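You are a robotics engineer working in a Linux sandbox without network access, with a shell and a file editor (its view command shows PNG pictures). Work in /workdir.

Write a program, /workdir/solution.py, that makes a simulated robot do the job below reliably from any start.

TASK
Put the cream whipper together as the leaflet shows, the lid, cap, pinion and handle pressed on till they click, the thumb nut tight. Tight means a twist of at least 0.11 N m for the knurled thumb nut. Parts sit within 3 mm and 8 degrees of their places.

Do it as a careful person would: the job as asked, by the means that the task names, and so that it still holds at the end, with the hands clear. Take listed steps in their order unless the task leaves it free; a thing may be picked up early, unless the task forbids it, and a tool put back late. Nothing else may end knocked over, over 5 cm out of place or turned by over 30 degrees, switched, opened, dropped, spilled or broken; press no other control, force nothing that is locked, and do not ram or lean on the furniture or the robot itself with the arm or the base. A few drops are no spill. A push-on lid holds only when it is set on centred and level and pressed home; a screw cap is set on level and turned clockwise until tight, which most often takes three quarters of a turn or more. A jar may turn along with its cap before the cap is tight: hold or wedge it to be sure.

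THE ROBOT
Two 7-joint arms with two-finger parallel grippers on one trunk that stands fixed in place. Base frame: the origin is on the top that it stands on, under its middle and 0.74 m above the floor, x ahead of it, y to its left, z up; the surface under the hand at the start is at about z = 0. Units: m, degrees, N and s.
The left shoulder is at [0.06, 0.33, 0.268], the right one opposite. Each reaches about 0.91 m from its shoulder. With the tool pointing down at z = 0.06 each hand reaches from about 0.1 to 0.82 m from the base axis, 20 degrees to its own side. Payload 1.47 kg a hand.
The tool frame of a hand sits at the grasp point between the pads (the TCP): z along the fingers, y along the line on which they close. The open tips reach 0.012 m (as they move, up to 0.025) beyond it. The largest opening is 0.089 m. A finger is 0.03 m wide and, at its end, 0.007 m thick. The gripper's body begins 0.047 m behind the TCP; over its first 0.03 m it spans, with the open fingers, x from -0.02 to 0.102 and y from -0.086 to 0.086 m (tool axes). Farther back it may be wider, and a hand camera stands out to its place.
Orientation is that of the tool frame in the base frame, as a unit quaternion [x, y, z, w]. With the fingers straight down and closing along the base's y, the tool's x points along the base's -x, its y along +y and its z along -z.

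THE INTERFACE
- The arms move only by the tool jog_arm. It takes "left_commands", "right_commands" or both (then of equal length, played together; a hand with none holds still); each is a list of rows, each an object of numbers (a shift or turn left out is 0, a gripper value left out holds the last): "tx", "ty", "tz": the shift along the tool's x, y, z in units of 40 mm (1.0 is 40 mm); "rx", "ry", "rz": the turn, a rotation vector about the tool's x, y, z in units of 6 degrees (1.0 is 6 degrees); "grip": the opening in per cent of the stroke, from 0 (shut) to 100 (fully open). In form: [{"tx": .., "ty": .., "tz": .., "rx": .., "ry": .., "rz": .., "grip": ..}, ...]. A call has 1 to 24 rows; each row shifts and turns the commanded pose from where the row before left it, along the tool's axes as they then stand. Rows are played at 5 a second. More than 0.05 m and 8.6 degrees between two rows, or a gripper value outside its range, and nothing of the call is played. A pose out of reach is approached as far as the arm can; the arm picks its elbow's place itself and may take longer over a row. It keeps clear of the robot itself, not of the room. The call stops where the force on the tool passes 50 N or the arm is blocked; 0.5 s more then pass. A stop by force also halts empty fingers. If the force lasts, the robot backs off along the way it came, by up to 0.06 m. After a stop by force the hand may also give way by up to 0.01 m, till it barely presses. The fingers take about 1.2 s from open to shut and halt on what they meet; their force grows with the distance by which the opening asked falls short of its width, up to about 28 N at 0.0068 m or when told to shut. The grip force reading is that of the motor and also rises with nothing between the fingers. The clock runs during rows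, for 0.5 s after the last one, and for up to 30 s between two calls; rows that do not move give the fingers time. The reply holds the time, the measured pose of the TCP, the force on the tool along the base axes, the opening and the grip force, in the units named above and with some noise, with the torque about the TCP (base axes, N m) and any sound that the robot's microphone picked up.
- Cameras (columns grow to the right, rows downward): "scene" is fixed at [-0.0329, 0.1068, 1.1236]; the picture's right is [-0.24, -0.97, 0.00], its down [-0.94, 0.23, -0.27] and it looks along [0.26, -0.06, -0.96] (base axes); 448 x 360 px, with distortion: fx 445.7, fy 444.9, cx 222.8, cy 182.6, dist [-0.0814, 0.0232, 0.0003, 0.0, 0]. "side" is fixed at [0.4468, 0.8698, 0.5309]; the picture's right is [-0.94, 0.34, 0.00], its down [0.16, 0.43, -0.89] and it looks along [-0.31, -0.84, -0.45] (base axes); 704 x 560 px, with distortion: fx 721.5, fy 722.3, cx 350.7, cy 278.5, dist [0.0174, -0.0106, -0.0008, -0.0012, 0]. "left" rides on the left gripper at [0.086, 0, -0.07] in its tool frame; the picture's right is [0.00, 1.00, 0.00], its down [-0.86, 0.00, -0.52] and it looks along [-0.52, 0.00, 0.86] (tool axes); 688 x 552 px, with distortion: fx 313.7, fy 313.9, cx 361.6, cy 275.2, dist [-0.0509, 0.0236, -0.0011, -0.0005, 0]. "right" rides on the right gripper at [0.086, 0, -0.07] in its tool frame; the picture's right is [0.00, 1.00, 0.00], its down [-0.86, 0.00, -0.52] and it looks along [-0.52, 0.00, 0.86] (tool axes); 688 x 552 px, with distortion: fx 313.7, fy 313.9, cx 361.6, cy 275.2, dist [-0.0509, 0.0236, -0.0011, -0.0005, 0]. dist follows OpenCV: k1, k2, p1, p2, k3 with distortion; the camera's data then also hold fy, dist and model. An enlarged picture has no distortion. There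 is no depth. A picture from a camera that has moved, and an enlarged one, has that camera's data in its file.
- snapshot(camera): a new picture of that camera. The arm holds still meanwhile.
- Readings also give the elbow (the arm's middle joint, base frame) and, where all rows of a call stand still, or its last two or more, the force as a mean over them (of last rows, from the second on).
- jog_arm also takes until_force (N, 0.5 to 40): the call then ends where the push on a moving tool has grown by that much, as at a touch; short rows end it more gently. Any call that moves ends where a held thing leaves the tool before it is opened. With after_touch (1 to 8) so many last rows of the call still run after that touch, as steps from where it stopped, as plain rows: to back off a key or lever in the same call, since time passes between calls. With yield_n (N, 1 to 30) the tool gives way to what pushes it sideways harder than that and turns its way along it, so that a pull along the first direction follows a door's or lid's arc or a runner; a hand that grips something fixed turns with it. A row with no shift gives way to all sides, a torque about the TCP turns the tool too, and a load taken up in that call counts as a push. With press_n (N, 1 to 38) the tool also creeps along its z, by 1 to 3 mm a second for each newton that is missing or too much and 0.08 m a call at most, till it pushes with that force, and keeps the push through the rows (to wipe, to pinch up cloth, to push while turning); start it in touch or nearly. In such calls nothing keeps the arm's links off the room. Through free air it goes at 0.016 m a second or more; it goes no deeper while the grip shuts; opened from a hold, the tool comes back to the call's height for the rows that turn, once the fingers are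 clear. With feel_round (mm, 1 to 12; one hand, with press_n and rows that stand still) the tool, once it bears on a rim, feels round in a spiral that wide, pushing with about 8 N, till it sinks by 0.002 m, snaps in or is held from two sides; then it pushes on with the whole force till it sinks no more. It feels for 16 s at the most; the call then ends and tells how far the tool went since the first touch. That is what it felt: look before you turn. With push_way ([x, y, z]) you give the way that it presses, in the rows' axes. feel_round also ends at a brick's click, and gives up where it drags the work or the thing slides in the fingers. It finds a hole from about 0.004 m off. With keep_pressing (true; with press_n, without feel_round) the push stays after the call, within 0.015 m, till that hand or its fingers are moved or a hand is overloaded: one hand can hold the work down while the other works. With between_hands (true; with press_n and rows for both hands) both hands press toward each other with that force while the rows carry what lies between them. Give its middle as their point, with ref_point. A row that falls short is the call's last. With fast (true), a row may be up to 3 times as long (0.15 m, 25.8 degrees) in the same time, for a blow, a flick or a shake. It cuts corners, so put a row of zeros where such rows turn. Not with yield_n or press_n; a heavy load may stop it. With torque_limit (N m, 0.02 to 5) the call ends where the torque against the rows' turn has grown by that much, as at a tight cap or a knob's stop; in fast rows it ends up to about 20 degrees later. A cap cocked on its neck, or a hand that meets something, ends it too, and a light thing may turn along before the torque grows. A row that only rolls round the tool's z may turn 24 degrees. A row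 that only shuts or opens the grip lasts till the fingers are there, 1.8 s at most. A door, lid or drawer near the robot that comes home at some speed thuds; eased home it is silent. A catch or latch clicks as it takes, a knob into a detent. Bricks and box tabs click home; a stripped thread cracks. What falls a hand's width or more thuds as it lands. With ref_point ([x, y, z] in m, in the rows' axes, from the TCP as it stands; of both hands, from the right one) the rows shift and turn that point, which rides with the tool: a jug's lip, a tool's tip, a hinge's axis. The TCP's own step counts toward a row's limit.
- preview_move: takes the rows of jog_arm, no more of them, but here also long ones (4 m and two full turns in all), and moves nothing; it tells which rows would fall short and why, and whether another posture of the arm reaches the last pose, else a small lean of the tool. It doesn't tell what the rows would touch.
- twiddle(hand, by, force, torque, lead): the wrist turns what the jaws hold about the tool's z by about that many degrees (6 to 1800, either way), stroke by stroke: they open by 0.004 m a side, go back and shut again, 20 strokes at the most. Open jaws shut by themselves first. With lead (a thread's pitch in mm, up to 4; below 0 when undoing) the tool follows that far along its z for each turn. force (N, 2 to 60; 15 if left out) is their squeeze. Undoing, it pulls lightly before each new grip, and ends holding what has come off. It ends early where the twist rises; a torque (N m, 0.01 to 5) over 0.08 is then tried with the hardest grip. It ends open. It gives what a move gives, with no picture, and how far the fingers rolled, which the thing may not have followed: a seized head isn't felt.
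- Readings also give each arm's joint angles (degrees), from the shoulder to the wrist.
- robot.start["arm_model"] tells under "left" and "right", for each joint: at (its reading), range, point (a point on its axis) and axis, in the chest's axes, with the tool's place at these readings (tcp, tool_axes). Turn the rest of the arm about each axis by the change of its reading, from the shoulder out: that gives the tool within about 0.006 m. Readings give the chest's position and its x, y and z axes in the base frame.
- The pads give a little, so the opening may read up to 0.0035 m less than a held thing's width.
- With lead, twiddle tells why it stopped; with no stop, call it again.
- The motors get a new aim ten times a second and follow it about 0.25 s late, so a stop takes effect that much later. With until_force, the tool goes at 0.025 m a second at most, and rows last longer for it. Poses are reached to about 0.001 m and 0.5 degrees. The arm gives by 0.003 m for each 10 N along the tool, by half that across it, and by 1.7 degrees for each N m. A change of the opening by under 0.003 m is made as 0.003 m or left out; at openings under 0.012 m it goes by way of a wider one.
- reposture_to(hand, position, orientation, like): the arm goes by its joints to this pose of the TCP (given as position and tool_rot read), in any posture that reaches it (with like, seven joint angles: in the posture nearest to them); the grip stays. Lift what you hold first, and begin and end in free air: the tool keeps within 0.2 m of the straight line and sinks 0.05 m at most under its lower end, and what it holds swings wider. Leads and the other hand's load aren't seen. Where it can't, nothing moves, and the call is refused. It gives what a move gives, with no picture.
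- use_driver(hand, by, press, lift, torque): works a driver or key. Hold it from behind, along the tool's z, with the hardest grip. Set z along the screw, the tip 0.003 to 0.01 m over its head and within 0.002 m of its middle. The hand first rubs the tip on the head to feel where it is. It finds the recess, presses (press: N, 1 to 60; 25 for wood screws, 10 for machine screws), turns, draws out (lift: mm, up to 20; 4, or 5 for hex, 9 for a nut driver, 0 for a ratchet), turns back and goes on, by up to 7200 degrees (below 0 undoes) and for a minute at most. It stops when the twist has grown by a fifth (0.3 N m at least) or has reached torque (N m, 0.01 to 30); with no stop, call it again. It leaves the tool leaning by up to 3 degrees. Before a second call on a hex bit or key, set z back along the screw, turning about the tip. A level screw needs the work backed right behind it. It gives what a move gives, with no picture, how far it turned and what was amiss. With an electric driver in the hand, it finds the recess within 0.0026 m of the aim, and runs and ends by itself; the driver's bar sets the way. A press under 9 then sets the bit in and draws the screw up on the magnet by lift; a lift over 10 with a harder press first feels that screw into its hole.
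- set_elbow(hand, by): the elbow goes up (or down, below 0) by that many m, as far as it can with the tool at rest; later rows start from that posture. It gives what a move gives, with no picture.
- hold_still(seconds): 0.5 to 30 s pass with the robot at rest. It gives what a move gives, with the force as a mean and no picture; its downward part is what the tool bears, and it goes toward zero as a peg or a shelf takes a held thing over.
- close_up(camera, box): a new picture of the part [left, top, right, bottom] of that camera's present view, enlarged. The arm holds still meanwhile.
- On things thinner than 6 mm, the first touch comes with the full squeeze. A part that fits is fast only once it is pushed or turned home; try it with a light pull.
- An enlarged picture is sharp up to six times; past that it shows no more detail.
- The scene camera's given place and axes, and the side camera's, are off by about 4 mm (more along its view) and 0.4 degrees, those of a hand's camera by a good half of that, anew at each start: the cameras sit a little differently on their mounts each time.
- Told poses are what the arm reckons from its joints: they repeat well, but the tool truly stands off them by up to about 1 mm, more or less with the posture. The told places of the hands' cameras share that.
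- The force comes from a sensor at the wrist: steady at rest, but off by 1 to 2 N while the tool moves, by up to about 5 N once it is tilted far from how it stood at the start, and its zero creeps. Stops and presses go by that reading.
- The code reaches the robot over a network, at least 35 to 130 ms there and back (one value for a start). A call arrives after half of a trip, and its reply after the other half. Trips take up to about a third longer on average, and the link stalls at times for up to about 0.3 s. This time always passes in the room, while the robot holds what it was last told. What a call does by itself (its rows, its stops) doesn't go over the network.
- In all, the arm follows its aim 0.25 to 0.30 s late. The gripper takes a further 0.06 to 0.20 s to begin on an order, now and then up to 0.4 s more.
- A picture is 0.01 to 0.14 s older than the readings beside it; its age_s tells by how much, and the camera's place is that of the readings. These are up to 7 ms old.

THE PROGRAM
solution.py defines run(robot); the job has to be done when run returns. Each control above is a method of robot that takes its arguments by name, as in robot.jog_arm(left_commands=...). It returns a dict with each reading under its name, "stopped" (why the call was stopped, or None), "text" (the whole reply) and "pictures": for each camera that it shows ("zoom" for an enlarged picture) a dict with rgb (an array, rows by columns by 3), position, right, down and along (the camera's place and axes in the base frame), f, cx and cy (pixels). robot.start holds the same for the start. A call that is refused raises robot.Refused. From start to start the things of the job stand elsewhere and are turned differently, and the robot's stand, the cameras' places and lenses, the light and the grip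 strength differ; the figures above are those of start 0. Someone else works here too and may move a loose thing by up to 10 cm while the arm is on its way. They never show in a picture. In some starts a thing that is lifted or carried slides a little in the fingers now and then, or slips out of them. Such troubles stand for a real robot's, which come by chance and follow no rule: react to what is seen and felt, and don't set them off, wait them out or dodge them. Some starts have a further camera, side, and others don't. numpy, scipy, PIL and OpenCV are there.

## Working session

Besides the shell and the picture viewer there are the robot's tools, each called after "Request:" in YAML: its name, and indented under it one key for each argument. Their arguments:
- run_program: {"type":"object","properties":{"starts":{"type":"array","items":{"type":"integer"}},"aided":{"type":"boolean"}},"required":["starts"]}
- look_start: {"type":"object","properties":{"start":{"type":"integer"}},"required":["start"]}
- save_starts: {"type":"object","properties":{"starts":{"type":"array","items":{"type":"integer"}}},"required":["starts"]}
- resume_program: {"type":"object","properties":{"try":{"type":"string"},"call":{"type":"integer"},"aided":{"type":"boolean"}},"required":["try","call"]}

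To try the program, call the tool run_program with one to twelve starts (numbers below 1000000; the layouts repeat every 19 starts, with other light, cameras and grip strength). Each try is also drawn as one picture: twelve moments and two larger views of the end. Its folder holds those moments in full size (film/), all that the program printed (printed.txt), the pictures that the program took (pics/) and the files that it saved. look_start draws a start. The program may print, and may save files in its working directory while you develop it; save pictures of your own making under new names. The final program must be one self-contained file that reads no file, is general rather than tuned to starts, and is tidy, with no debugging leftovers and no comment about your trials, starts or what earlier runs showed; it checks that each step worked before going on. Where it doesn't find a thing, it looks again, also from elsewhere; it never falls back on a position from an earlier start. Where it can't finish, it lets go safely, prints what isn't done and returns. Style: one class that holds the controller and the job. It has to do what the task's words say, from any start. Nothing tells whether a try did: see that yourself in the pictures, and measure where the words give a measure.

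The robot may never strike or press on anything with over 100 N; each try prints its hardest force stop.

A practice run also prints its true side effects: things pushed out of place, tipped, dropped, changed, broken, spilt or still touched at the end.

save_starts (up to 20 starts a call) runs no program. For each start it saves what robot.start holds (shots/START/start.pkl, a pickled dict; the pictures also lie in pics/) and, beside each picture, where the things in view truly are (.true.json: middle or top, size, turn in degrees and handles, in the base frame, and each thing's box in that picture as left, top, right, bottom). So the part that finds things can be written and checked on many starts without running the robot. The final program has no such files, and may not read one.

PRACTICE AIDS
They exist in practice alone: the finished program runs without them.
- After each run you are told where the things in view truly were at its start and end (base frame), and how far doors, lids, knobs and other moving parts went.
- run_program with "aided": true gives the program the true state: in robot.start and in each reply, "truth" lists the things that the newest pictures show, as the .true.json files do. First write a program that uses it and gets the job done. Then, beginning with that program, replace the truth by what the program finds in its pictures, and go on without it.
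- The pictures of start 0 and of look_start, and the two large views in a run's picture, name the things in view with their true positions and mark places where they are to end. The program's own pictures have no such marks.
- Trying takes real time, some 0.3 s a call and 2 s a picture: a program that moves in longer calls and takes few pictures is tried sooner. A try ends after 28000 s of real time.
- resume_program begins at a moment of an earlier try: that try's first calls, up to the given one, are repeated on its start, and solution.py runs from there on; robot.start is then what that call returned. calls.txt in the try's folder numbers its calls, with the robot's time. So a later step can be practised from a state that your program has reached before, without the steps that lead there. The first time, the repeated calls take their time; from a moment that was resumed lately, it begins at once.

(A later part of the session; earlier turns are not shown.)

```bash
cd /workdir; cat src/e_move.py src/f_find.py
```

```text
    # ------------------------------------------------------------------ moving

    def call(self, control, **arguments):
        reply = getattr(self.robot, control)(**arguments)
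        self.state.update(reply)
        self.fast |= any(sound in (reply.get('heard') or '') for sound in ('snap', 'click'))
        if self.held and self.opening(self.held[0]) < self.width(self.held[1]) - .005:
            hand, name, _ = self.held
            self.parts[name], self.held, self.aims[hand] = self.where(name), None, self.tool(hand)
            raise self.Setback(f'the {name} has slipped out of the fingers', name)
        return reply

    def tool(self, hand):
        T = self.pose(self.state[hand + '_position'])
        T[:3, :3] = Rotation.from_quat(self.state[hand + '_tool_rot']).as_matrix()
        return T

    def opening(self, hand):
        return self.state[hand + '_grip_width']

    def apart(self, A, B):
        """The distance and the angle between two poses."""
        turn = Rotation.from_matrix(A[:3, :3].T @ B[:3, :3]).magnitude()
        return np.linalg.norm(A[:3, 3] - B[:3, 3]), np.degrees(turn)

    def rows(self, A, B, step, turn=8.0):
        """The rows of a straight move from A to B."""
        way, angle = self.apart(A, B)
        count = int(max(way / step, angle / turn)) + 1
        spin = Rotation.from_matrix(A[:3, :3].T @ B[:3, :3]).as_rotvec() / count
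        shift = (B[:3, 3] - A[:3, 3]) @ A[:3, :3] / count
        return [dict(zip(('tx', 'ty', 'tz', 'rx', 'ry', 'rz'),
                         np.r_[Rotation.from_rotvec(-i * spin).apply(shift) / .04, np.degrees(spin) / 6].tolist()))
                for i in range(count)]

    def jog(self, hand, rows, **options):
        for i in range(0, len(rows), 24):
            reply = self.call('jog_arm', **{hand + '_commands': rows[i:i + 24]}, **options)
            if reply['stopped']:
                break
        return reply

    def move(self, hand, T, step=.035, via=(), **options):
        """Goes to T in straight lines; tells whether it got there."""
        poses = [self.aims[hand], *via, T]
        reply = self.jog(hand, [row for A, B in zip(poses, poses[1:]) for row in self.rows(A, B, step)], **options)
        way, angle = self.apart(self.tool(hand), T)
        there = not reply['stopped'] and way < .004 and angle < 2
        self.aims[hand] = T if there else self.tool(hand)
        return there

    def grip(self, hand, opening):
        return self.jog(hand, [{'grip': float(np.clip(opening / self.STROKE * 100, 0, 100))}])

    def in_reach(self, hand, path):
        poses = [self.aims[hand], *path]
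        rows = [self.rows(A, B, 9, 999)[0] for A, B in zip(poses, poses[1:])]
        return 'short' not in self.call('preview_move', **{hand + '_commands': rows})['text']

    def carries(self, hand):
        return bool(self.held) and self.held[0] == hand

    def is_clear(self, hand, T, balls):
        """Whether a hand and its load have room to pass through a pose."""
        if self.carries(hand):
            name, P = self.held[1], T @ self.held[2]
            if self.load_gap(name, P, balls) < .015 or self.put(P, self.skins[name])[:, 2].min() < .032:
                return False
        return self.hand_gap(T, self.opening(hand), balls[balls[:, 3] < .018]) > .012

    def low_path(self, hand, T, long_way, bow, balls):
        """Poses from where a hand is to over T, each no higher than it has to be. They turn the
        short or the long way round, and bow out toward the middle of the table."""
        here = self.aims[hand]
        *_, z, w = Rotation.from_matrix(T[:3, :3] @ here[:3, :3].T).as_quat()
        turn = (2 * np.degrees(np.arctan2(z, w)) + 180) % 360 - 180
        turn -= 360 * np.sign(turn) * long_way
        tilt = Rotation.from_matrix((np.linalg.inv(here) @ self.pose(yaw=-turn) @ T)[:3, :3]).as_rotvec()
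        way, angle = self.apart(here, T)
        aside = self.unit(np.array([.4, 0]) - (here + T)[:2, 3] / 2) * bow
        path = []
        for k in np.linspace(0, 1, int(min(max(way / .03, angle / 12, abs(turn) / 12), 18)) + 2):
            place = (1 - k) * here[:2, 3] + k * T[:2, 3] + np.sin(k * np.pi) * aside
            P = self.pose((*place, min(here[2, 3], T[2, 3])), k * turn)
            P[:3, :3] = P[:3, :3] @ here[:3, :3] @ Rotation.from_rotvec(k * tilt).as_matrix()
            while not self.is_clear(hand, P, balls) and P[2, 3] < .5:
                P[2, 3] += .015
            path.append(P)
        levels = np.pad([P[2, 3] for P in path], 1)
        return [self.shifted(P, (0, 0, levels[i:i + 3].max() - P[2, 3])) for i, P in enumerate(path)]

    def can_follow(self, hand, path, balls):
        """Whether the arm gets along a path from its present posture, clear of everything."""
        q = np.array([self.state[hand + '_joint angles']])
        for T in path:
            q, reached = self.solve(hand, q, T, 6)
            if not reached[0] or self.joint_room(hand, q).min() < 2 or self.arm_gap(hand, q, self.opening(hand), balls)[0] < 0:
                return False
        return self.in_reach(hand, path)

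    def carry(self, hand, T, end):
        """Takes a load to T low over the table, if the arm can do that and then go on to end."""
        balls = np.vstack([self.obstacles(), self.idle_arm(self.other(hand))])
        for bow, long_way in itertools.product((0, .08), (False, True)):
            path = self.low_path(hand, T, long_way, bow, balls)
            if path[0][2, 3] < .45 and self.can_follow(hand, [*path, T, end], balls):
                print('  carry', bow, long_way, np.array([P[2, 3] for P in path]))  # DEV
                return self.move(hand, T, .02, path)
        return False

    def reposture(self, hand, T, joints):
        try:
            reply = self.call('reposture_to', hand=hand, position=T[:3, 3].tolist(), like=joints.tolist(),
                              orientation=Rotation.from_matrix(T[:3, :3]).as_quat().tolist())
        except self.robot.Refused:
            return False
        there = not reply['stopped'] and self.apart(self.tool(hand), T)[0] < .004
        self.aims[hand] = T if there else self.tool(hand)
        return there

    def swing(self, hand, T, joints):
        """Rises, goes by the joints to a posture over T (in three legs if the arc is wide), and
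        comes down to T."""
        balls, here = self.obstacles(), self.aims[hand]
        now = np.array([self.state[hand + '_joint angles']])
        for level in self.travel_height() + np.array([0, .05, .1, .16, .22]):
            over = [self.shifted(P, (0, 0, max(level - P[2, 3], 0))) for P in (here, T)]
            start, end = self.solve(hand, np.vstack([now, joints]), np.array(over), 8)[0]
            q = np.linspace(start, end, 3 * int(np.abs(end - start).max() / 15) + 4)
            arc = self.chain(hand, q)[2]
            if all(self.is_clear(hand, P, balls) for P in arc):
                break
        if over[0][2, 3] > here[2, 3] + .003:
            self.move(hand, over[0])
        places, arc[-1] = arc[:, :3, 3], over[1]
        off = np.linalg.norm(places[:, None] - np.linspace(places[0], places[-1], 30), axis=-1).min(1)
        wide = off.max() > .17 or places[:, 2].min() < min(places[[0, -1], 2]) - .04
        leg = len(q) // 3 if wide else len(q) - 1
        return (all(self.reposture(hand, P, angles) for P, angles in zip(arc[leg::leg], q[leg::leg]))
                and (over[1][2, 3] < T[2, 3] + .003 or self.move(hand, T)))

    def roomier(self, T):
        """The pose shifted away from the robot, toward the middle of the table."""
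        way = np.array([.33, .6 * T[1, 3], T[2, 3]]) - T[:3, 3]
        return self.shifted(T, self.unit(way) * min(np.linalg.norm(way), .14))

    def travel(self, hand, T, joints):
        """Goes to T; where an end of the way is too cramped for a swing, that bit is done straight."""
        if self.swing(hand, T, joints):
            return True
        self.move(hand, self.roomier(self.aims[hand]))
        return self.swing(hand, T, joints) or self.swing(hand, self.roomier(T), joints) and self.move(hand, T)

    def park(self, hand):
        """Takes an arm out to its own side."""
        joints = np.array([-75.0, -5, 0, 105, 0, 85, 0])
        T = self.chain(hand, joints[None])[2][0]
        if self.apart(self.tool(hand), T)[0] > .02 and not self.travel(hand, T, joints):
            raise self.Setback(f'the {hand} arm does not get out of the way')

    def approach(self, options, balls=None):
        """Takes a hand to the hovering pose of the best option that the arm can really follow."""
        balls = self.obstacles() if balls is None else balls
        tried = []
        for o in self.ranked(options, balls):
            hand = o['hand']
            alike = [other for other in tried if other['hand'] == hand]
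            if len(alike) > 5 or any(d < .02 and a < 25 for d, a in (self.apart(o['tool'], t['tool']) for t in alike)):
                continue
            tried.append(o)
            self.park(self.other(hand))
            self.active = hand
            if self.carries(hand) and self.carry(hand, o['path'][2], o['tool']):
                return o
            if self.travel(hand, o['path'][0], o['joints']) and self.in_reach(hand, o['path'][2::3]):
                if not self.carries(hand) and abs(self.opening(hand) - o['opening']) > .002:
                    self.grip(hand, o['opening'])
                if self.move(hand, o['path'][2]):
                    return o
        return None

    def other(self, hand):
        return self.HANDS[hand == 'left']

    # ------------------------------------------------------------------ pictures

    def camera_pose(self, pic):
        T = self.pose(pic['position'])
        T[:3, :3] = Rotation.from_matrix(np.c_[pic['right'], pic['down'], pic['along']]).as_matrix()
        return T

    def prepared(self, camera, pic):
        """The picture with its camera's corrected pose and, of a hand's camera, the tool's pose."""
        pic = dict(pic, eye=self.camera_pose(pic))
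        if camera in self.HANDS:
            pic.update(tool=pic['eye'] @ np.linalg.inv(self.mounts[camera]), opening=self.opening(camera),
                       eye=pic['eye'] @ self.corrections[camera])
        return pic

    def snapshot(self, camera):
        return self.prepared(camera, self.call('snapshot', camera=camera)['pictures'][camera])

    def close_up(self, hand, things, margin):
        """An enlarged picture of the given parts with a margin round them."""
        lens = dict(self.lenses[hand], eye=self.tool(hand) @ self.mounts[hand] @ self.corrections[hand])
        pixels, depth = self.project(lens, np.vstack([self.put(T, self.skins[name]) for name, T in things]))
        size = np.array(lens['rgb'].shape[1::-1])
        pad = (margin * lens['f'] / np.maximum(depth, .05))[:, None]
        low, high = np.clip((pixels - pad).min(0), 0, size), np.clip((pixels + pad).max(0), 0, size)
        finest = lens['f'] / max(depth.mean(), .05) / self.DETAIL
        half = size / 2 * np.clip(max(*((high - low) / size), finest), 1 / 5.5, .98)
        centre = np.clip((low + high) / 2, half, size - half)
        box = np.r_[centre - half, centre + half].round().astype(int).tolist()
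        return self.prepared(hand, self.call('close_up', camera=hand, box=box)['pictures']['zoom'])

    # ------------------------------------------------------------------ finding things

    def uncovered(self, pic, skip=()):
        """The pixels that show neither the robot nor a known thing."""
        clear = np.ones(pic['rgb'].shape[:2], np.uint8)
        balls = self.obstacles(skip)
        for hand in () if 'tool' in pic else self.HANDS:
            centres, radii, T = self.arm_balls(hand, np.array([self.state[hand + '_joint angles']]))
            gripper = self.put(T[0], [(0, 0, -.15), (0, 0, -.08), (.08, 0, -.08), (0, 0, -.02)])
            balls = np.vstack([balls, np.c_[centres[0], radii + .015], np.c_[gripper, [.07, .085, .04, .06]]])
        if self.held:
            points = self.put(self.where(self.held[1]), self.skins[self.held[1]])
            balls = np.vstack([balls, np.c_[points, np.zeros(len(points))]])
        pixels, depth = self.project(pic, balls[:, :3])
        sizes = (balls[:, 3] + .006) * pic['f'] / np.maximum(depth, .03)
        for pixel, size in zip(pixels[depth > .03].clip(-3000, 3000), sizes[depth > .03]):
            cv2.circle(clear, pixel.round().astype(int).tolist(), int(size + .5), 0, -1)
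        if 'tool' in pic:
            middles, halves = self.hand_boxes(pic['opening'])
            signs = np.array(list(itertools.product((-1, 1), repeat=3)))
            for i in [0, *range(5, len(middles))]:
                pixels, depth = self.project(pic, self.put(pic['tool'], middles[i] + signs * (halves[i] + .001)))
                if (depth > .01).sum() > 3:
                    cv2.fillConvexPoly(clear, cv2.convexHull(pixels[depth > .01].astype(np.int32)), 0)
        return clear.astype(np.float32)

    def from_above(self, pic, image, level):
        """An image of the picture's size laid out over the table's cells, as seen at a height."""
        pixels, depth = self.project(pic, self.cells + [0, 0, level])
        pixels[depth < .03] = -9
        return cv2.remap(image, pixels.astype(np.float32), None, cv2.INTER_LINEAR)

    def tones(self, pic):
        """Per pixel: log brightness, red over green and yellow over blue."""
        logs = np.log(cv2.GaussianBlur(pic['rgb'], (0, 0), .7).astype(np.float32) + 8)
        return logs @ np.float32([[1 / 3, 1, .5], [1 / 3, -1, .5], [1 / 3, 0, -1]])

    def against_table(self, pic, clear):
        """The tones of a wide picture less those of the table, whose brightness varies."""
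        tones = self.tones(pic)
        table = self.from_above(pic, tones, 0)[self.from_above(pic, clear, 0) > .99]
        table = np.median(table if len(table) else tones.reshape(-1, 3), axis=0)
        filled = np.where(clear > 0, tones[..., 0], table[0])
        tones[..., 0] -= cv2.medianBlur((filled * 45).astype(np.uint8), 101) / 45
        tones[..., 1:] -= table[1:]
        return tones

    def coloured(self, name, tones):
        """From 0 to 1, how well tones go with a thing's colour."""
        low, high = np.float32(self.LOOKS[name][1:]).T
        return np.clip(np.minimum(tones - low, high - tones) / np.float32([.15, .04, .06]) + .5, 0, 1).prod(-1)

    def patches(self, pic, tones, clear, name):
        """The best few spots of a thing's colour and size, as (score, name, place)."""
        level, inner, outer = np.array(self.LOOKS[name][0]) / 1000
        seen = self.from_above(pic, clear, level)
        match = self.from_above(pic, self.coloured(name, tones) * clear, level)
        span = np.arange(-int((1.3 * outer + .014) / self.CELL), int((1.3 * outer + .014) / self.CELL) + 1)
        r = np.hypot(span, span[:, None]) * self.CELL
        means = []
        for kernel in ((r >= inner) & (r <= outer), (r < inner - .006) | (r > 1.1 * outer + .006) & (r <= r[0].min())):
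            kernel = np.float32(kernel / kernel.sum())
            total, share = (cv2.filter2D(a, -1, kernel, borderType=cv2.BORDER_CONSTANT) for a in (match, seen))
            means.append(total / np.maximum(share, .3 if name == 'bowl' else .6))
        small = name in self.SMALL
        score, found = means[0] - means[1] * (1 + small), []
        while score.max() > .2 + .3 * small and len(found) < 4:
            place = self.cells[np.unravel_index(score.argmax(), score.shape)]
            found.append((score.max(), name, place))
            score[np.linalg.norm(self.cells - place, axis=-1) < outer + .015] = 0
        return found

    def resting(self, name, place, lean):
        """The pose of a part that rests on the table at that lean, with its bulk over a place."""
        T = self.pose(pitch=lean) @ self.pose(yaw=45 if name == 'dasher' else 90)
        return self.grounded(name, self.shifted(T, place - self.bulk(name, T)))

    def rests(self, name, place, props=()):
        """The poses in which a part may rest there, the likeliest first. The dasher may lie on one
        blade as well as on two."""
        poses = [self.resting(name, place, lean) for lean in self.RESTS.get(name, (0,)) + props]
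        return poses + [self.grounded(name, poses[-1] @ self.pose(yaw=45))] * (name == 'dasher')

    def shows(self, pic, name, T):
        """Whether enough of a thing at T would be in the picture to judge it."""
        return self.hidden(pic, self.put(T, self.skins[name]), ()).mean() <= (.6 if name == 'bowl' else .25)

    def colour_match(self, wide, tones, name, T):
        """How well a thing at T goes with the colours of a wide picture; -1 if too little of it shows."""
        if not self.shows(wide, name, T):
            return -1
        points = self.put(T, self.skins[name])
        points = points[~self.hidden(wide, points, [(name, T)])]
        return self.coloured(name, self.sample(tones, self.project(wide, points)[0])).mean() if len(points) else -1

    def identify(self, pic, wide, tones, names, place):
        """Which of the named things lies about there: (score, name, pose)."""
        best = (0, None, None)
        for name in names:
            least = max(.47 if name in self.SMALL else .4, min(self.scores.get(name, 0), .62))
            for unusual, T in enumerate(self.rests(name, place, self.PROPS.get(name, ()))):
                if best[0] > .8:
                    break
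                T, share = self.fit_resting(pic, [(name, T)], .006 + self.radius(name) / 3, 2, any_turn=True)
                if name not in self.SMALL and share < .75:
                    T, share = self.fit_resting(pic, [(name, T)], .008, 2)
                colour = self.colour_match(wide, tones, name, T) * self.shows(pic, name, T)
                score = share * min(1, .6 + colour) * (.88 if unusual else 1) * (colour > 0)
                self.note('identify', pic, [(name, T)], share, colour)  # DEV
                if score > max(best[0], least):
                    best = score, name, self.grounded(name, T)
        return best

    def is_sure(self, name):
        return self.scores.get(name, 0) > (.6 if name in self.SMALL else .5)

    def forget_moved(self, wide, tones, names):
        """Drops those of the named parts that a wide picture shows to be gone from their places."""
        for name in self.parts.keys() & names:
            pixels = self.project(wide, self.put(self.parts[name], self.skins[name]))[0]
            match = self.colour_match(wide, tones, name, self.parts[name])
            print('  still there', name, round(match, 2))  # DEV
            if 0 <= match < .1 and self.sample(self.uncovered(wide, [name]), pixels).mean() > .6:
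                del self.parts[name]
                self.scores.pop(name, None)

    def scan(self, camera, wide, near=None):
        """Goes through the spots in a wide picture that nothing known explains (near a place, if
        given), and notes the things that close-ups show there."""
        loose = [name for name in self.LOOKS if name not in (*self.built, self.placed, *(self.held or ())[1:2])]
        tones = self.against_table(wide, self.uncovered(wide))
        if near is not None:
            self.forget_moved(wide, tones, self.STEPS.keys() & loose)
        clear = self.uncovered(wide)
        spots = [spot for name in loose for spot in self.patches(wide, tones, clear, name)]
        if 'jar' in loose:
            spots += [(0, 'jar', place) for _, name, place in spots if name == 'nut']
        checked = []
        for score, name, place in sorted(spots, key=lambda s: (s[1] in self.SMALL, -s[0])):
            small = name in self.SMALL
            pixel = self.project(wide, place + [0, 0, self.LOOKS[name][0][0] / 1000])[0]
            if (near is not None and np.linalg.norm(place[:2] - near[:2]) > .2
                    or self.is_sure(name) and (near is None or score < .7)
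                    or small and self.sample(clear, pixel)[0] < .5
                    or any(np.linalg.norm(place - p) < .02 for p in checked)):
                continue
            names = [n for n in loose if (n in self.SMALL if small else n == name)
                     and self.colour_match(wide, tones, n, self.resting(n, place, 0)) > .08 * (n != name)]
            if not names:
                continue
            pic = self.close_up(camera, [(name, self.resting(name, place, 0))], .022)
            print('spot', name, place, round(score, 2), names)  # DEV
            score, name, T = self.identify(pic, wide, tones, sorted(names, key=lambda n: n != name), place)
            print('  ->', name, round(score, 2))  # DEV
            if name:
                self.parts[name], self.scores[name] = T, score
                clear = self.uncovered(wide)
            if name or small:
                checked.append(place)

    def find_leaflet(self, pics):
        """Finds the leaning leaflet by its bright border. A further place is noted only where it
        matches clearly better than those known before."""
        along, up = np.linspace(-.95, .95, 12), np.linspace(.05, .7, 8)
        inner, outer = (np.vstack([self.sheet(along, np.full(12, d / .33)) * [1, 1, d > 0],
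                                   self.sheet(np.full(8, d / .21 - 1), up), self.sheet(np.full(8, 1 - d / .21), up)])
                        for d in (.008, -.008))
        images = [np.dstack([cv2.dilate(self.tones(pic)[..., 0], np.ones((3, 3))), self.uncovered(pic, ['leaflet'])])
                  for pic in pics]

        def match(places, yaw):
            score = 0
            for pic, image in zip(pics, images):
                a, b = (self.sample(image, self.project(pic, places[:, None] + self.put(self.pose(yaw=yaw), p))[0])
                        for p in (inner, outer))
                score += (np.clip(a[..., 0] - b[..., 0], -.4, .4) * (a[..., 1] + b[..., 1] > 1.99)).sum(1)
            return score

        known = max((match(T[None, :3, 3], self.yaw(T))[0] for T in self.leaflets), default=0)
        places = np.stack(np.meshgrid(np.arange(.35, .85, .008), np.arange(-.5, .6, .008), [0]), -1).reshape(-1, 3)
        best, found = max(known + 3, 6), []
        for yaw in range(-36, 37, 3) if known < 6 else ():
            score = match(places, yaw)
            if score.max() > best:
                best, found = score.max(), [self.pose(places[score.argmax()], yaw)]
        self.leaflets += found
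        print('leaflet', round(known, 1), round(best, 1), [(T[:2, 3] * 1000, round(self.yaw(T))) for T in self.leaflets])  # DEV
```

```bash
cd /workdir; cat src/f_look.py src/g_grasp.py
```

```text
    # ------------------------------------------------------------------ keeping track of the parts

    def where(self, name):
        if self.held and self.held[1] == name:
            return self.tool(self.held[0]) @ self.held[2]
        return self.parts[name]

    def in_view(self, skip):
        """The parts other than those given, with their poses."""
        names = [*self.parts, *(self.held[1:2] if self.held else ())]
        return [(name, self.where(name)) for name in names if name not in skip]

    def grounded(self, name, T):
        """The pose shifted up or down till the part rests on the table."""
        return self.shifted(T, (0, 0, -self.put(T, self.skins[name])[:, 2].min()))

    def fit(self, pic, things, slack, searches, frame=None, good=.75):
        """Fits the edges at the given poses and, while the match is not good, wherever the searches
        (span, turns, and the two of the frame's axes to shift along) lead. Gives the first part's
        pose and the share of the edges that was found."""
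        frame = np.eye(3) if frame is None else frame
        others = self.in_view([name for name, _ in things])
        best = self.refine(pic, things, others, slack, frame)
        for span, turns, axes in searches:
            there = [(name, best[0] @ np.linalg.inv(things[0][1]) @ T) for name, T in things]
            if best[1] < good or not span:
                for move in self.search(pic, there, others, span, turns, frame.T[list(axes)])[:4 if span else 2]:
                    found = self.refine(pic, [(name, move @ T) for name, T in there], others, slack, frame)
                    best = found if found[1] > best[1] + .025 else best
                    if best[1] > good:
                        break
        return best

    def fit_resting(self, pic, things, span, height_slack, any_turn=False):
        """Fits parts that rest on the table and may have been shifted and turned on it."""
        name, T = things[0]
        lying = 8 < self.lean(T) < 172
        give = 8 if lying and name not in self.SMALL else .1
        period = 360 if lying else self.PERIODS.get(name, 0)
        if any_turn:
            searches = [(span, range(0, period or 1, 10))] * (1 + (lying and name == 'dasher'))
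        else:
            searches = [(span, (-9, 0, 9) if period else (0,)), (2.5 * span, range(-40, 41, 10) if period else (0,))]
        if period and not lying:
            searches += [(0, range(0, period, 5))] * (any_turn or name not in self.built) + [(.004, range(-6, 7, 2))]
        return self.fit(pic, things, [5, 5, height_slack, give, give, 8 * (period > 0)],
                        [(*search, (0, 1)) for search in searches])

    def measure(self, hand, name):
        """Measures anew a loose part, and which way up it is; tells whether it is still about there."""
        last = self.grounded(name, self.parts[name])
        pic = self.close_up(hand, [(name, last)], .018)
        T, share = self.fit_resting(pic, [(name, last)], .008, .4)
        for P in self.rests(name, self.bulk(name, last)) if name in self.RESTS else ():
            if share < .7:
                P, other = self.fit_resting(pic, [(name, P)], .008, .4, any_turn=True)
                T, share = (P, other) if other > max(share + .1, .62) else (T, share)
        self.note('measure', pic, [(name, T)], share)  # DEV
        if share > .53:
            self.parts[name] = T
        return share > .53

    def whipper(self):
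        """The built-in parts that show from outside; the first carries the others."""
        inner = ('jar', 'dasher') if 'lid' in self.built else ('dasher',)
        return [(name, self.parts[name]) for name in sorted(self.built, key=lambda n: n != 'lid') if name not in inner]

    def shift_whipper(self, move):
        self.parts.update({name: move @ self.parts[name] for name in self.parts if name in (*self.built, self.placed)})

    def measure_whipper(self, hand, span=.008):
        """Measures anew the parts that are put together so far, as one thing."""
        jar = self.parts['jar']
        self.shift_whipper(self.pose(jar[:3, 3] * [1, 1, 0], self.yaw(jar)) @ np.linalg.inv(jar))
        things = self.whipper()
        pic = self.close_up(hand, things, span + .008)
        T, share = self.fit_resting(pic, things, span, .5, any_turn=span > .05)
        move = T @ np.linalg.inv(things[0][1])
        self.note('whipper', pic, [(n, move @ P) for n, P in things], share)  # DEV
        found = share > (.47 if 'lid' in self.built else .38)
        if found:
            self.shift_whipper(move)
            if self.crank() and self.placed != 'nut':
                self.fit_crank(pic)
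        return found

    def crank(self):
        """The wheel and the handle, as far as they are on."""
        return [name for name in ('wheel', 'handle') if name in (*self.built, self.placed)]

    def fit_crank(self, pic):
        """Finds how the crank is turned on its stud, by its pin or the handle on that."""
        names, hub = self.crank(), self.parts['wheel']
        mark = 'handle' if 'handle' in names else 'pin'
        sums, most = [], 1
        for turn in range(0, 360, 2):
            T = hub @ self.pose(yaw=turn) @ self.pose(np.array(self.STEPS['handle'][1]) / 1000)
            points, tangents = self.outline(pic, [(mark, T)], self.in_view(names), 200)
            sums.append(self.agreement(pic, *self.in_picture(pic, points, tangents), 2).sum() if len(points) else 0)
            most = max(most, len(points))
        before, peak, after = np.roll(sums, 1 - np.argmax(sums))[:3]
        print('  crank match', round(peak / most, 2), 2 * np.argmax(sums))  # DEV
        if peak > .33 * most:
            turn = 2 * np.argmax(sums) + (after - before) / (2 * peak - before - after + 1e-9)
            move = hub @ self.pose(yaw=turn) @ np.linalg.inv(hub)
            self.parts.update({name: move @ self.parts[name] for name in names})
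            self.note('crank', pic, [(name, self.parts[name]) for name in names], peak / most)  # DEV

    def measure_pin(self, hand, name):
        """Takes a close look at what a part goes on, and corrects the whipper's place by that."""
        seat, things = self.seat(name), self.whipper()
        pic = self.close_up(hand, [(name, seat), (name, self.shifted(seat, (0, 0, self.slide(name) / 2)))], .004)
        T, share = self.fit(pic, things, [1, 1, .3, 0, 0, 0], ())
        move = T @ np.linalg.inv(things[0][1])
        self.note('pin', pic, [(n, move @ P) for n, P in things], share)  # DEV
        print('      pin moved', (T - things[0][1])[:3, 3] * 1000)  # DEV
        if share > .45:
            self.shift_whipper(move)

    def measure_load(self):
        """Measures how the carried part lies in the fingers; tells whether it was made out."""
        hand, name, own = self.held
        pic = self.close_up(hand, [(name, self.where(name))], .018)
        slack = [1.5, 1.5, 1.5, 1, 4, 3 * (name in self.PERIODS)]
        near = [(.004, (0,), (0, 1)), (.018, range(-16, 17, 8), (0, 2)), (.006, range(-6, 7, 3), (0, 2)),
                (.004, range(-6, 7, 3), (0, 1))]
        T, share = self.fit(pic, [(name, pic['tool'] @ own)], slack, near, pic['tool'][:3, :3], .72)
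        if share < .55:
            far = [(.018, range(-48, 49, 8), (0, 2)), *near[2:]]
            T, share = self.fit(pic, [(name, T)], slack, far, pic['tool'][:3, :3], .72)
        self.note('load', pic, [(name, T)], share)  # DEV
        if share > .53:
            self.held = hand, name, np.linalg.inv(pic['tool']) @ T
        return share > .53

    def calibrate(self, hand):
        """Finds how a hand's camera sits on its mount, from views of one big part all round."""
        base = self.arms[hand]['point'][0, :2]
        for name in sorted(self.parts.keys() & {'lid', 'ring'}, key=lambda n: abs(np.linalg.norm(self.parts[n][:2, 3] - base) - .35)):
            slopes, places = [], []
            for height, yaws in ((.26, (0, 120, 240)), (.14, (240, 120, 0))):
                for yaw in yaws:
                    place = (*self.parts[name][:2, 3], height)
                    if not self.approach([dict(hand=hand, tool=self.tool_pose(place, yaw + off), opening=self.STROKE,
                                               back=np.zeros(3), cost=abs(off) / 30) for off in range(-45, 46, 15)]):
                        continue
                    pic = self.close_up(hand, [(name, self.parts[name])], .012)
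                    T, share = self.fit(pic, [(name, self.parts[name])], [8, 8, 8, .3, .3, 5 * (name == 'lid')],
                                        [(.008, (0,), (0, 1)), (.008, (0,), (0, 2)), (.008, (0,), (1, 2))], good=.8)
                    self.note('calibrate', pic, [(name, T)], share)  # DEV
                    if share < .56:
                        raise self.Setback(f'the {name} is not where it was', name)
                    axes, ray = pic['eye'][:3, :3], T[:3, 3] - pic['eye'][:3, 3]
                    slopes.append(np.c_[axes * .003, np.cross(axes.T, ray).T * .006, -np.eye(3)[:, :2]])
                    places.append(T[:3, 3] - self.parts[name][:3, 3] * [1, 1, 0])
            while len(places) > 4:
                A, b = np.vstack(slopes), -np.hstack(places)
                x = np.linalg.solve(A.T @ A + np.eye(8) * .0002 ** 2, A.T @ b)
                misses = np.abs(A @ x - b)
                print('calibration', hand, x[:3] * 3, np.degrees(x[3:6] * .006), ((A @ x - b) * 1000).round(2))  # DEV
                if misses.max() < .001:
                    correction = self.pose(x[:3] * .003)
                    correction[:3, :3] = Rotation.from_rotvec(x[3:6] * .006).as_matrix()
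                    self.corrections[hand] = self.corrections[hand] @ correction
                    return
                del slopes[misses.argmax() // 3], places[misses.argmax() // 3]
        raise self.Setback(f'the views of the {hand} camera do not agree')

    # ------------------------------------------------------------------ choosing grasps

    def width(self, name):
        return self.GRIPS[name][4] / 1000

    def slide(self, name):
        return self.STEPS[name][2] / 1000

    def holds(self, name, T):
        """Ways for the pads to lie on a part that rests at T, the best first. Each has the part's pose
        in the tool frame (own), the tool poses that give it, and a cost."""
        x, y, low, high, width = np.array(self.GRIPS[name]) / 1000
        line = self.put(T, np.linspace([x, y, low], [x, y, high], 20))
        lying = 30 < self.lean(T) < 150
        if lying:
            facings = self.heading(T) + np.array([0, 180])
        else:
            facings = self.yaw(T) + np.array(self.FACINGS.get(name, (0,)))
        turns = (0,) if name in ('lid', 'wheel') else range(0, 360, 180 if lying else 20)
        grid = np.stack(np.meshgrid(np.arange(-.016, .0161, .001), [0], np.arange(-.016, .0161, .0005)), -1).reshape(-1, 3)
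        found = []
        for facing, tilt in itertools.product(facings, (0, 5, -5, 10, -10, 20, -20, 30, 40, 50, 55, 60)):
            R = self.tool_pose((0, 0, 0), facing, tilt)[:3, :3]
            tips = line[0] + grid @ R.T
            on_pad = (line - tips[:, None]) @ R
            held = ((np.abs(on_pad[..., 0]) < .0145) & (on_pad[..., 2] < .0001)).mean(1)
            corners = tips[:, None] + np.outer([-.015, .015], R[:, 0])
            above_foot = ((corners - T[:3, 3]) @ T[:3, 2]).min(1)
            deep = np.clip(-on_pad[..., 2].mean(1), 0, .006) if lying else 0
            costs = (2 * (1 - held) + 25 * np.abs(on_pad[..., 0].mean(1)) + 10 * np.abs(grid[:, 2]) - 150 * deep
                     + abs(tilt) / 25)
            costs[(corners[..., 2].min(1) < .0018) | (held * (high - low) < .003)] = np.inf
            clear = above_foot > {'wheel': .0078, 'nut': .008, 'handle': .027, 'dasher': .07}.get(name, .0018)
            i = (costs + 2 * ~clear).argmin()
            if np.isfinite(costs[i]) and (clear[i] or name != 'wheel'):
                tool = self.tool_pose(tips[i], facing, tilt) @ self.pose((0, 0, -self.tip(width)))
                own = np.linalg.inv(tool) @ T
                found.append(dict(own=own, cost=costs[i], turns=turns))
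        return sorted(found, key=lambda hold: hold['cost'])

    def takes(self, hand, name, T, hold):
        """Options to take a part that rests at T with that hold."""
        options = []
        for turn in hold['turns']:
            own = hold['own'] @ self.pose(yaw=-turn)
            tool = T @ np.linalg.inv(own)
            top = self.put(T, self.skins[name])[:, 2].max()
            options.append(dict(hand=hand, tool=tool, own=own, opening=self.width(name) + .014, cost=0,
                                back=-tool[:3, 2] * np.clip(top - tool[2, 3] + .045, .05, .09)))
        return options

    def seat(self, name):
        parent, place, _ = self.STEPS[name]
        P = self.parts[parent]
        return self.pose(self.put(P, np.array(place) / 1000), self.yaw(P))

    def crank_cost(self, lid):
        """How much the crank, with the lid at that pose, would be in the way of the later steps."""
        crank, fixed = self.put(lid, [.073, 0, .06]), self.obstacles(self.parts)
        gaps = [(np.linalg.norm(fixed[:, :3] - crank, axis=1) - fixed[:, 3]).min()]
        gaps += [np.linalg.norm(self.parts[name][:2, 3] - crank[:2]) + .04 for name in self.parts.keys() & {'nut', 'handle'}]
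        return 25 * np.maximum(.2 - np.array(gaps), 0).sum()

    def seatings(self, hand, name, own, play=0):
        """Options to bring a part that lies so in the fingers, give or take some degrees of play,
        onto its seat. The ring stops short of it, where the inner finger meets the jar's rim."""
        short, hover = self.slide(name) * (name == 'ring'), {'dasher': .1, 'wheel': .085}.get(name, .05)
        if 180 - self.lean(own) + play > (9 if name in ('ring', 'nut') else 30):
            return []
        options = []
        for turn in (0,) if name == 'wheel' else range(0, 360, 20):
            goal = self.seat(name) @ self.pose(yaw=turn)
            cost = self.crank_cost(goal) if name == 'lid' else 0
            options.append(dict(hand=hand, tool=self.shifted(goal, (0, 0, short)) @ np.linalg.inv(own), turn=turn,
                                short=short, opening=self.width(name) + .008, cost=cost,
                                back=np.array([0, 0, self.slide(name) - short + hover])))
        return options

    def layings(self, hand, name, own, P, play=0):
        """Options to leave a part that lies so in the fingers resting at P."""
        lean, opening = self.lean(P), self.width(name) + .012
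        lying = 30 < lean < 150
        heading = self.heading(P) if lying else self.yaw(P)
        level = np.linalg.inv(own)[:3, 1]
        roll = np.degrees(np.arctan2(level[0], level[1]))
        options = []
        for off, turn in itertools.product((0, 7, -7, 14, -14), (0, 180) if lying else range(0, 360, 30)):
            if name in ('lid', 'wheel', 'ring') and off or name in ('handle', 'dasher') and abs(off) > 7:
                continue
            goal = self.pose(yaw=heading + turn * (not lying), pitch=lean + off) @ self.pose(yaw=roll + turn * lying)
            goal = self.shifted(goal, self.middle(name, P) - self.middle(name, goal))
            goal[2, 3] -= self.put(goal, self.skins[name])[:, 2].min()
            tool = goal @ np.linalg.inv(own)
            tips = self.put(tool, [(x, 0, self.tip(opening)) for x in (-.015, .015)])
            short = max(.001 - tips[:, 2].min(), 0)
            if short < .004 - .0003 * play and 180 - self.lean(tool) + play < 70:
                options.append(dict(hand=hand, tool=self.shifted(tool, (0, 0, short)), goal=goal, short=short, rest=P,
                                    opening=opening, back=np.array([0, 0, .04]), load=(name, own),
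                                    cost=abs(off) / 7 + 500 * short + lean / 45))
        return options

    def least_cost(self, options, balls):
        return next(self.ranked(options, balls), {'cost': np.inf})['cost']

    def route(self, name, T, P, balls, failures, enough=3):
        """The cheapest of the first few hands and holds found that take a part from T to rest at P
        or, without P, to its seat. Those that have failed twice are left out."""
        found = []
        for hold in self.holds(name, T):
            if len(found) >= enough or any(way['cost'] < hold['cost'] + 1.5 for way in found):
                break
            for hand in self.HANDS:
                if sum(hand == h and self.apart(hold['own'], bad)[1] < 15 for h, bad in failures) > 1:
                    continue
                own, cost = hold['own'], hold['cost']
                ends = self.seatings(hand, name, own, 5) if P is None else self.layings(hand, name, own, P, 5)
                for options in sorted([ends, self.takes(hand, name, T, hold)], key=len):
                    cost += self.least_cost(options, balls)
                    if np.isinf(cost):
                        break
                else:
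                    found.append(dict(hand=hand, hold=hold, cost=cost))
        return min(found, key=lambda way: way['cost'], default=None)

    def room(self, places, balls):
        """How far places on the table are from anything that stands on it or hangs low over it."""
        balls = balls[balls[:, 2] < .2]
        balls = np.vstack([balls[balls[:, 3] > 0], balls[balls[:, 3] == 0][::5]])
        return (np.linalg.norm(places[:, None, :2] - balls[:, :2], axis=-1) - balls[:, 3]).min(1)

    def free_places(self, balls):
        """A few places in the middle of the table with the most room round them."""
        places = self.cells[::10, ::10].reshape(-1, 3)
        places = places[(np.abs(places[:, 0] - .32) < .15) & (np.abs(places[:, 1]) < .42)]
        score, found = np.minimum(self.room(places, balls), .16) - .12 * np.abs(places[:, 1]), []
        for _ in range(4):
            found.append(places[score.argmax()])
            score[np.linalg.norm(places - found[-1], axis=1) < .1] = -1
        return found

    def can_take(self, name, T, balls):
        return any(np.isfinite(self.least_cost(self.takes(hand, name, T, hold), balls))
                   for hold in self.holds(name, T) for hand in self.HANDS)

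    def plan(self, name, failures):
        """How to take a part, and where to lay it down first if it can't go straight to its seat."""
        T, balls = self.grounded(name, self.parts[name]), self.obstacles([name])
        if not self.can_take(name, T, balls):
            return None, None
        direct = self.route(name, T, None, balls, failures)
        if direct:
            return direct, None
        lean, side = self.lean(T), max(self.RESTS.get(name, (0,)), key=lambda a: 30 < a < 150)
        for rest in [side] if lean > 150 else [0] if lean < 30 else [0, side]:
            for place in self.free_places(balls):
                for yaw in (180, 135, -135, 90, -90, 45, -45, 0) if rest else (0,):
                    P = self.pose(place, yaw) @ self.resting(name, (0, 0, 0), rest)
                    way = (self.route(name, P, self.pose(place) if rest else None, balls, failures, 1)
                           and self.route(name, T, P, balls, failures))
                    if way:
                        return way, P
        return self.plan(name, failures[2:]) if len(failures) > 1 else (None, None)
```

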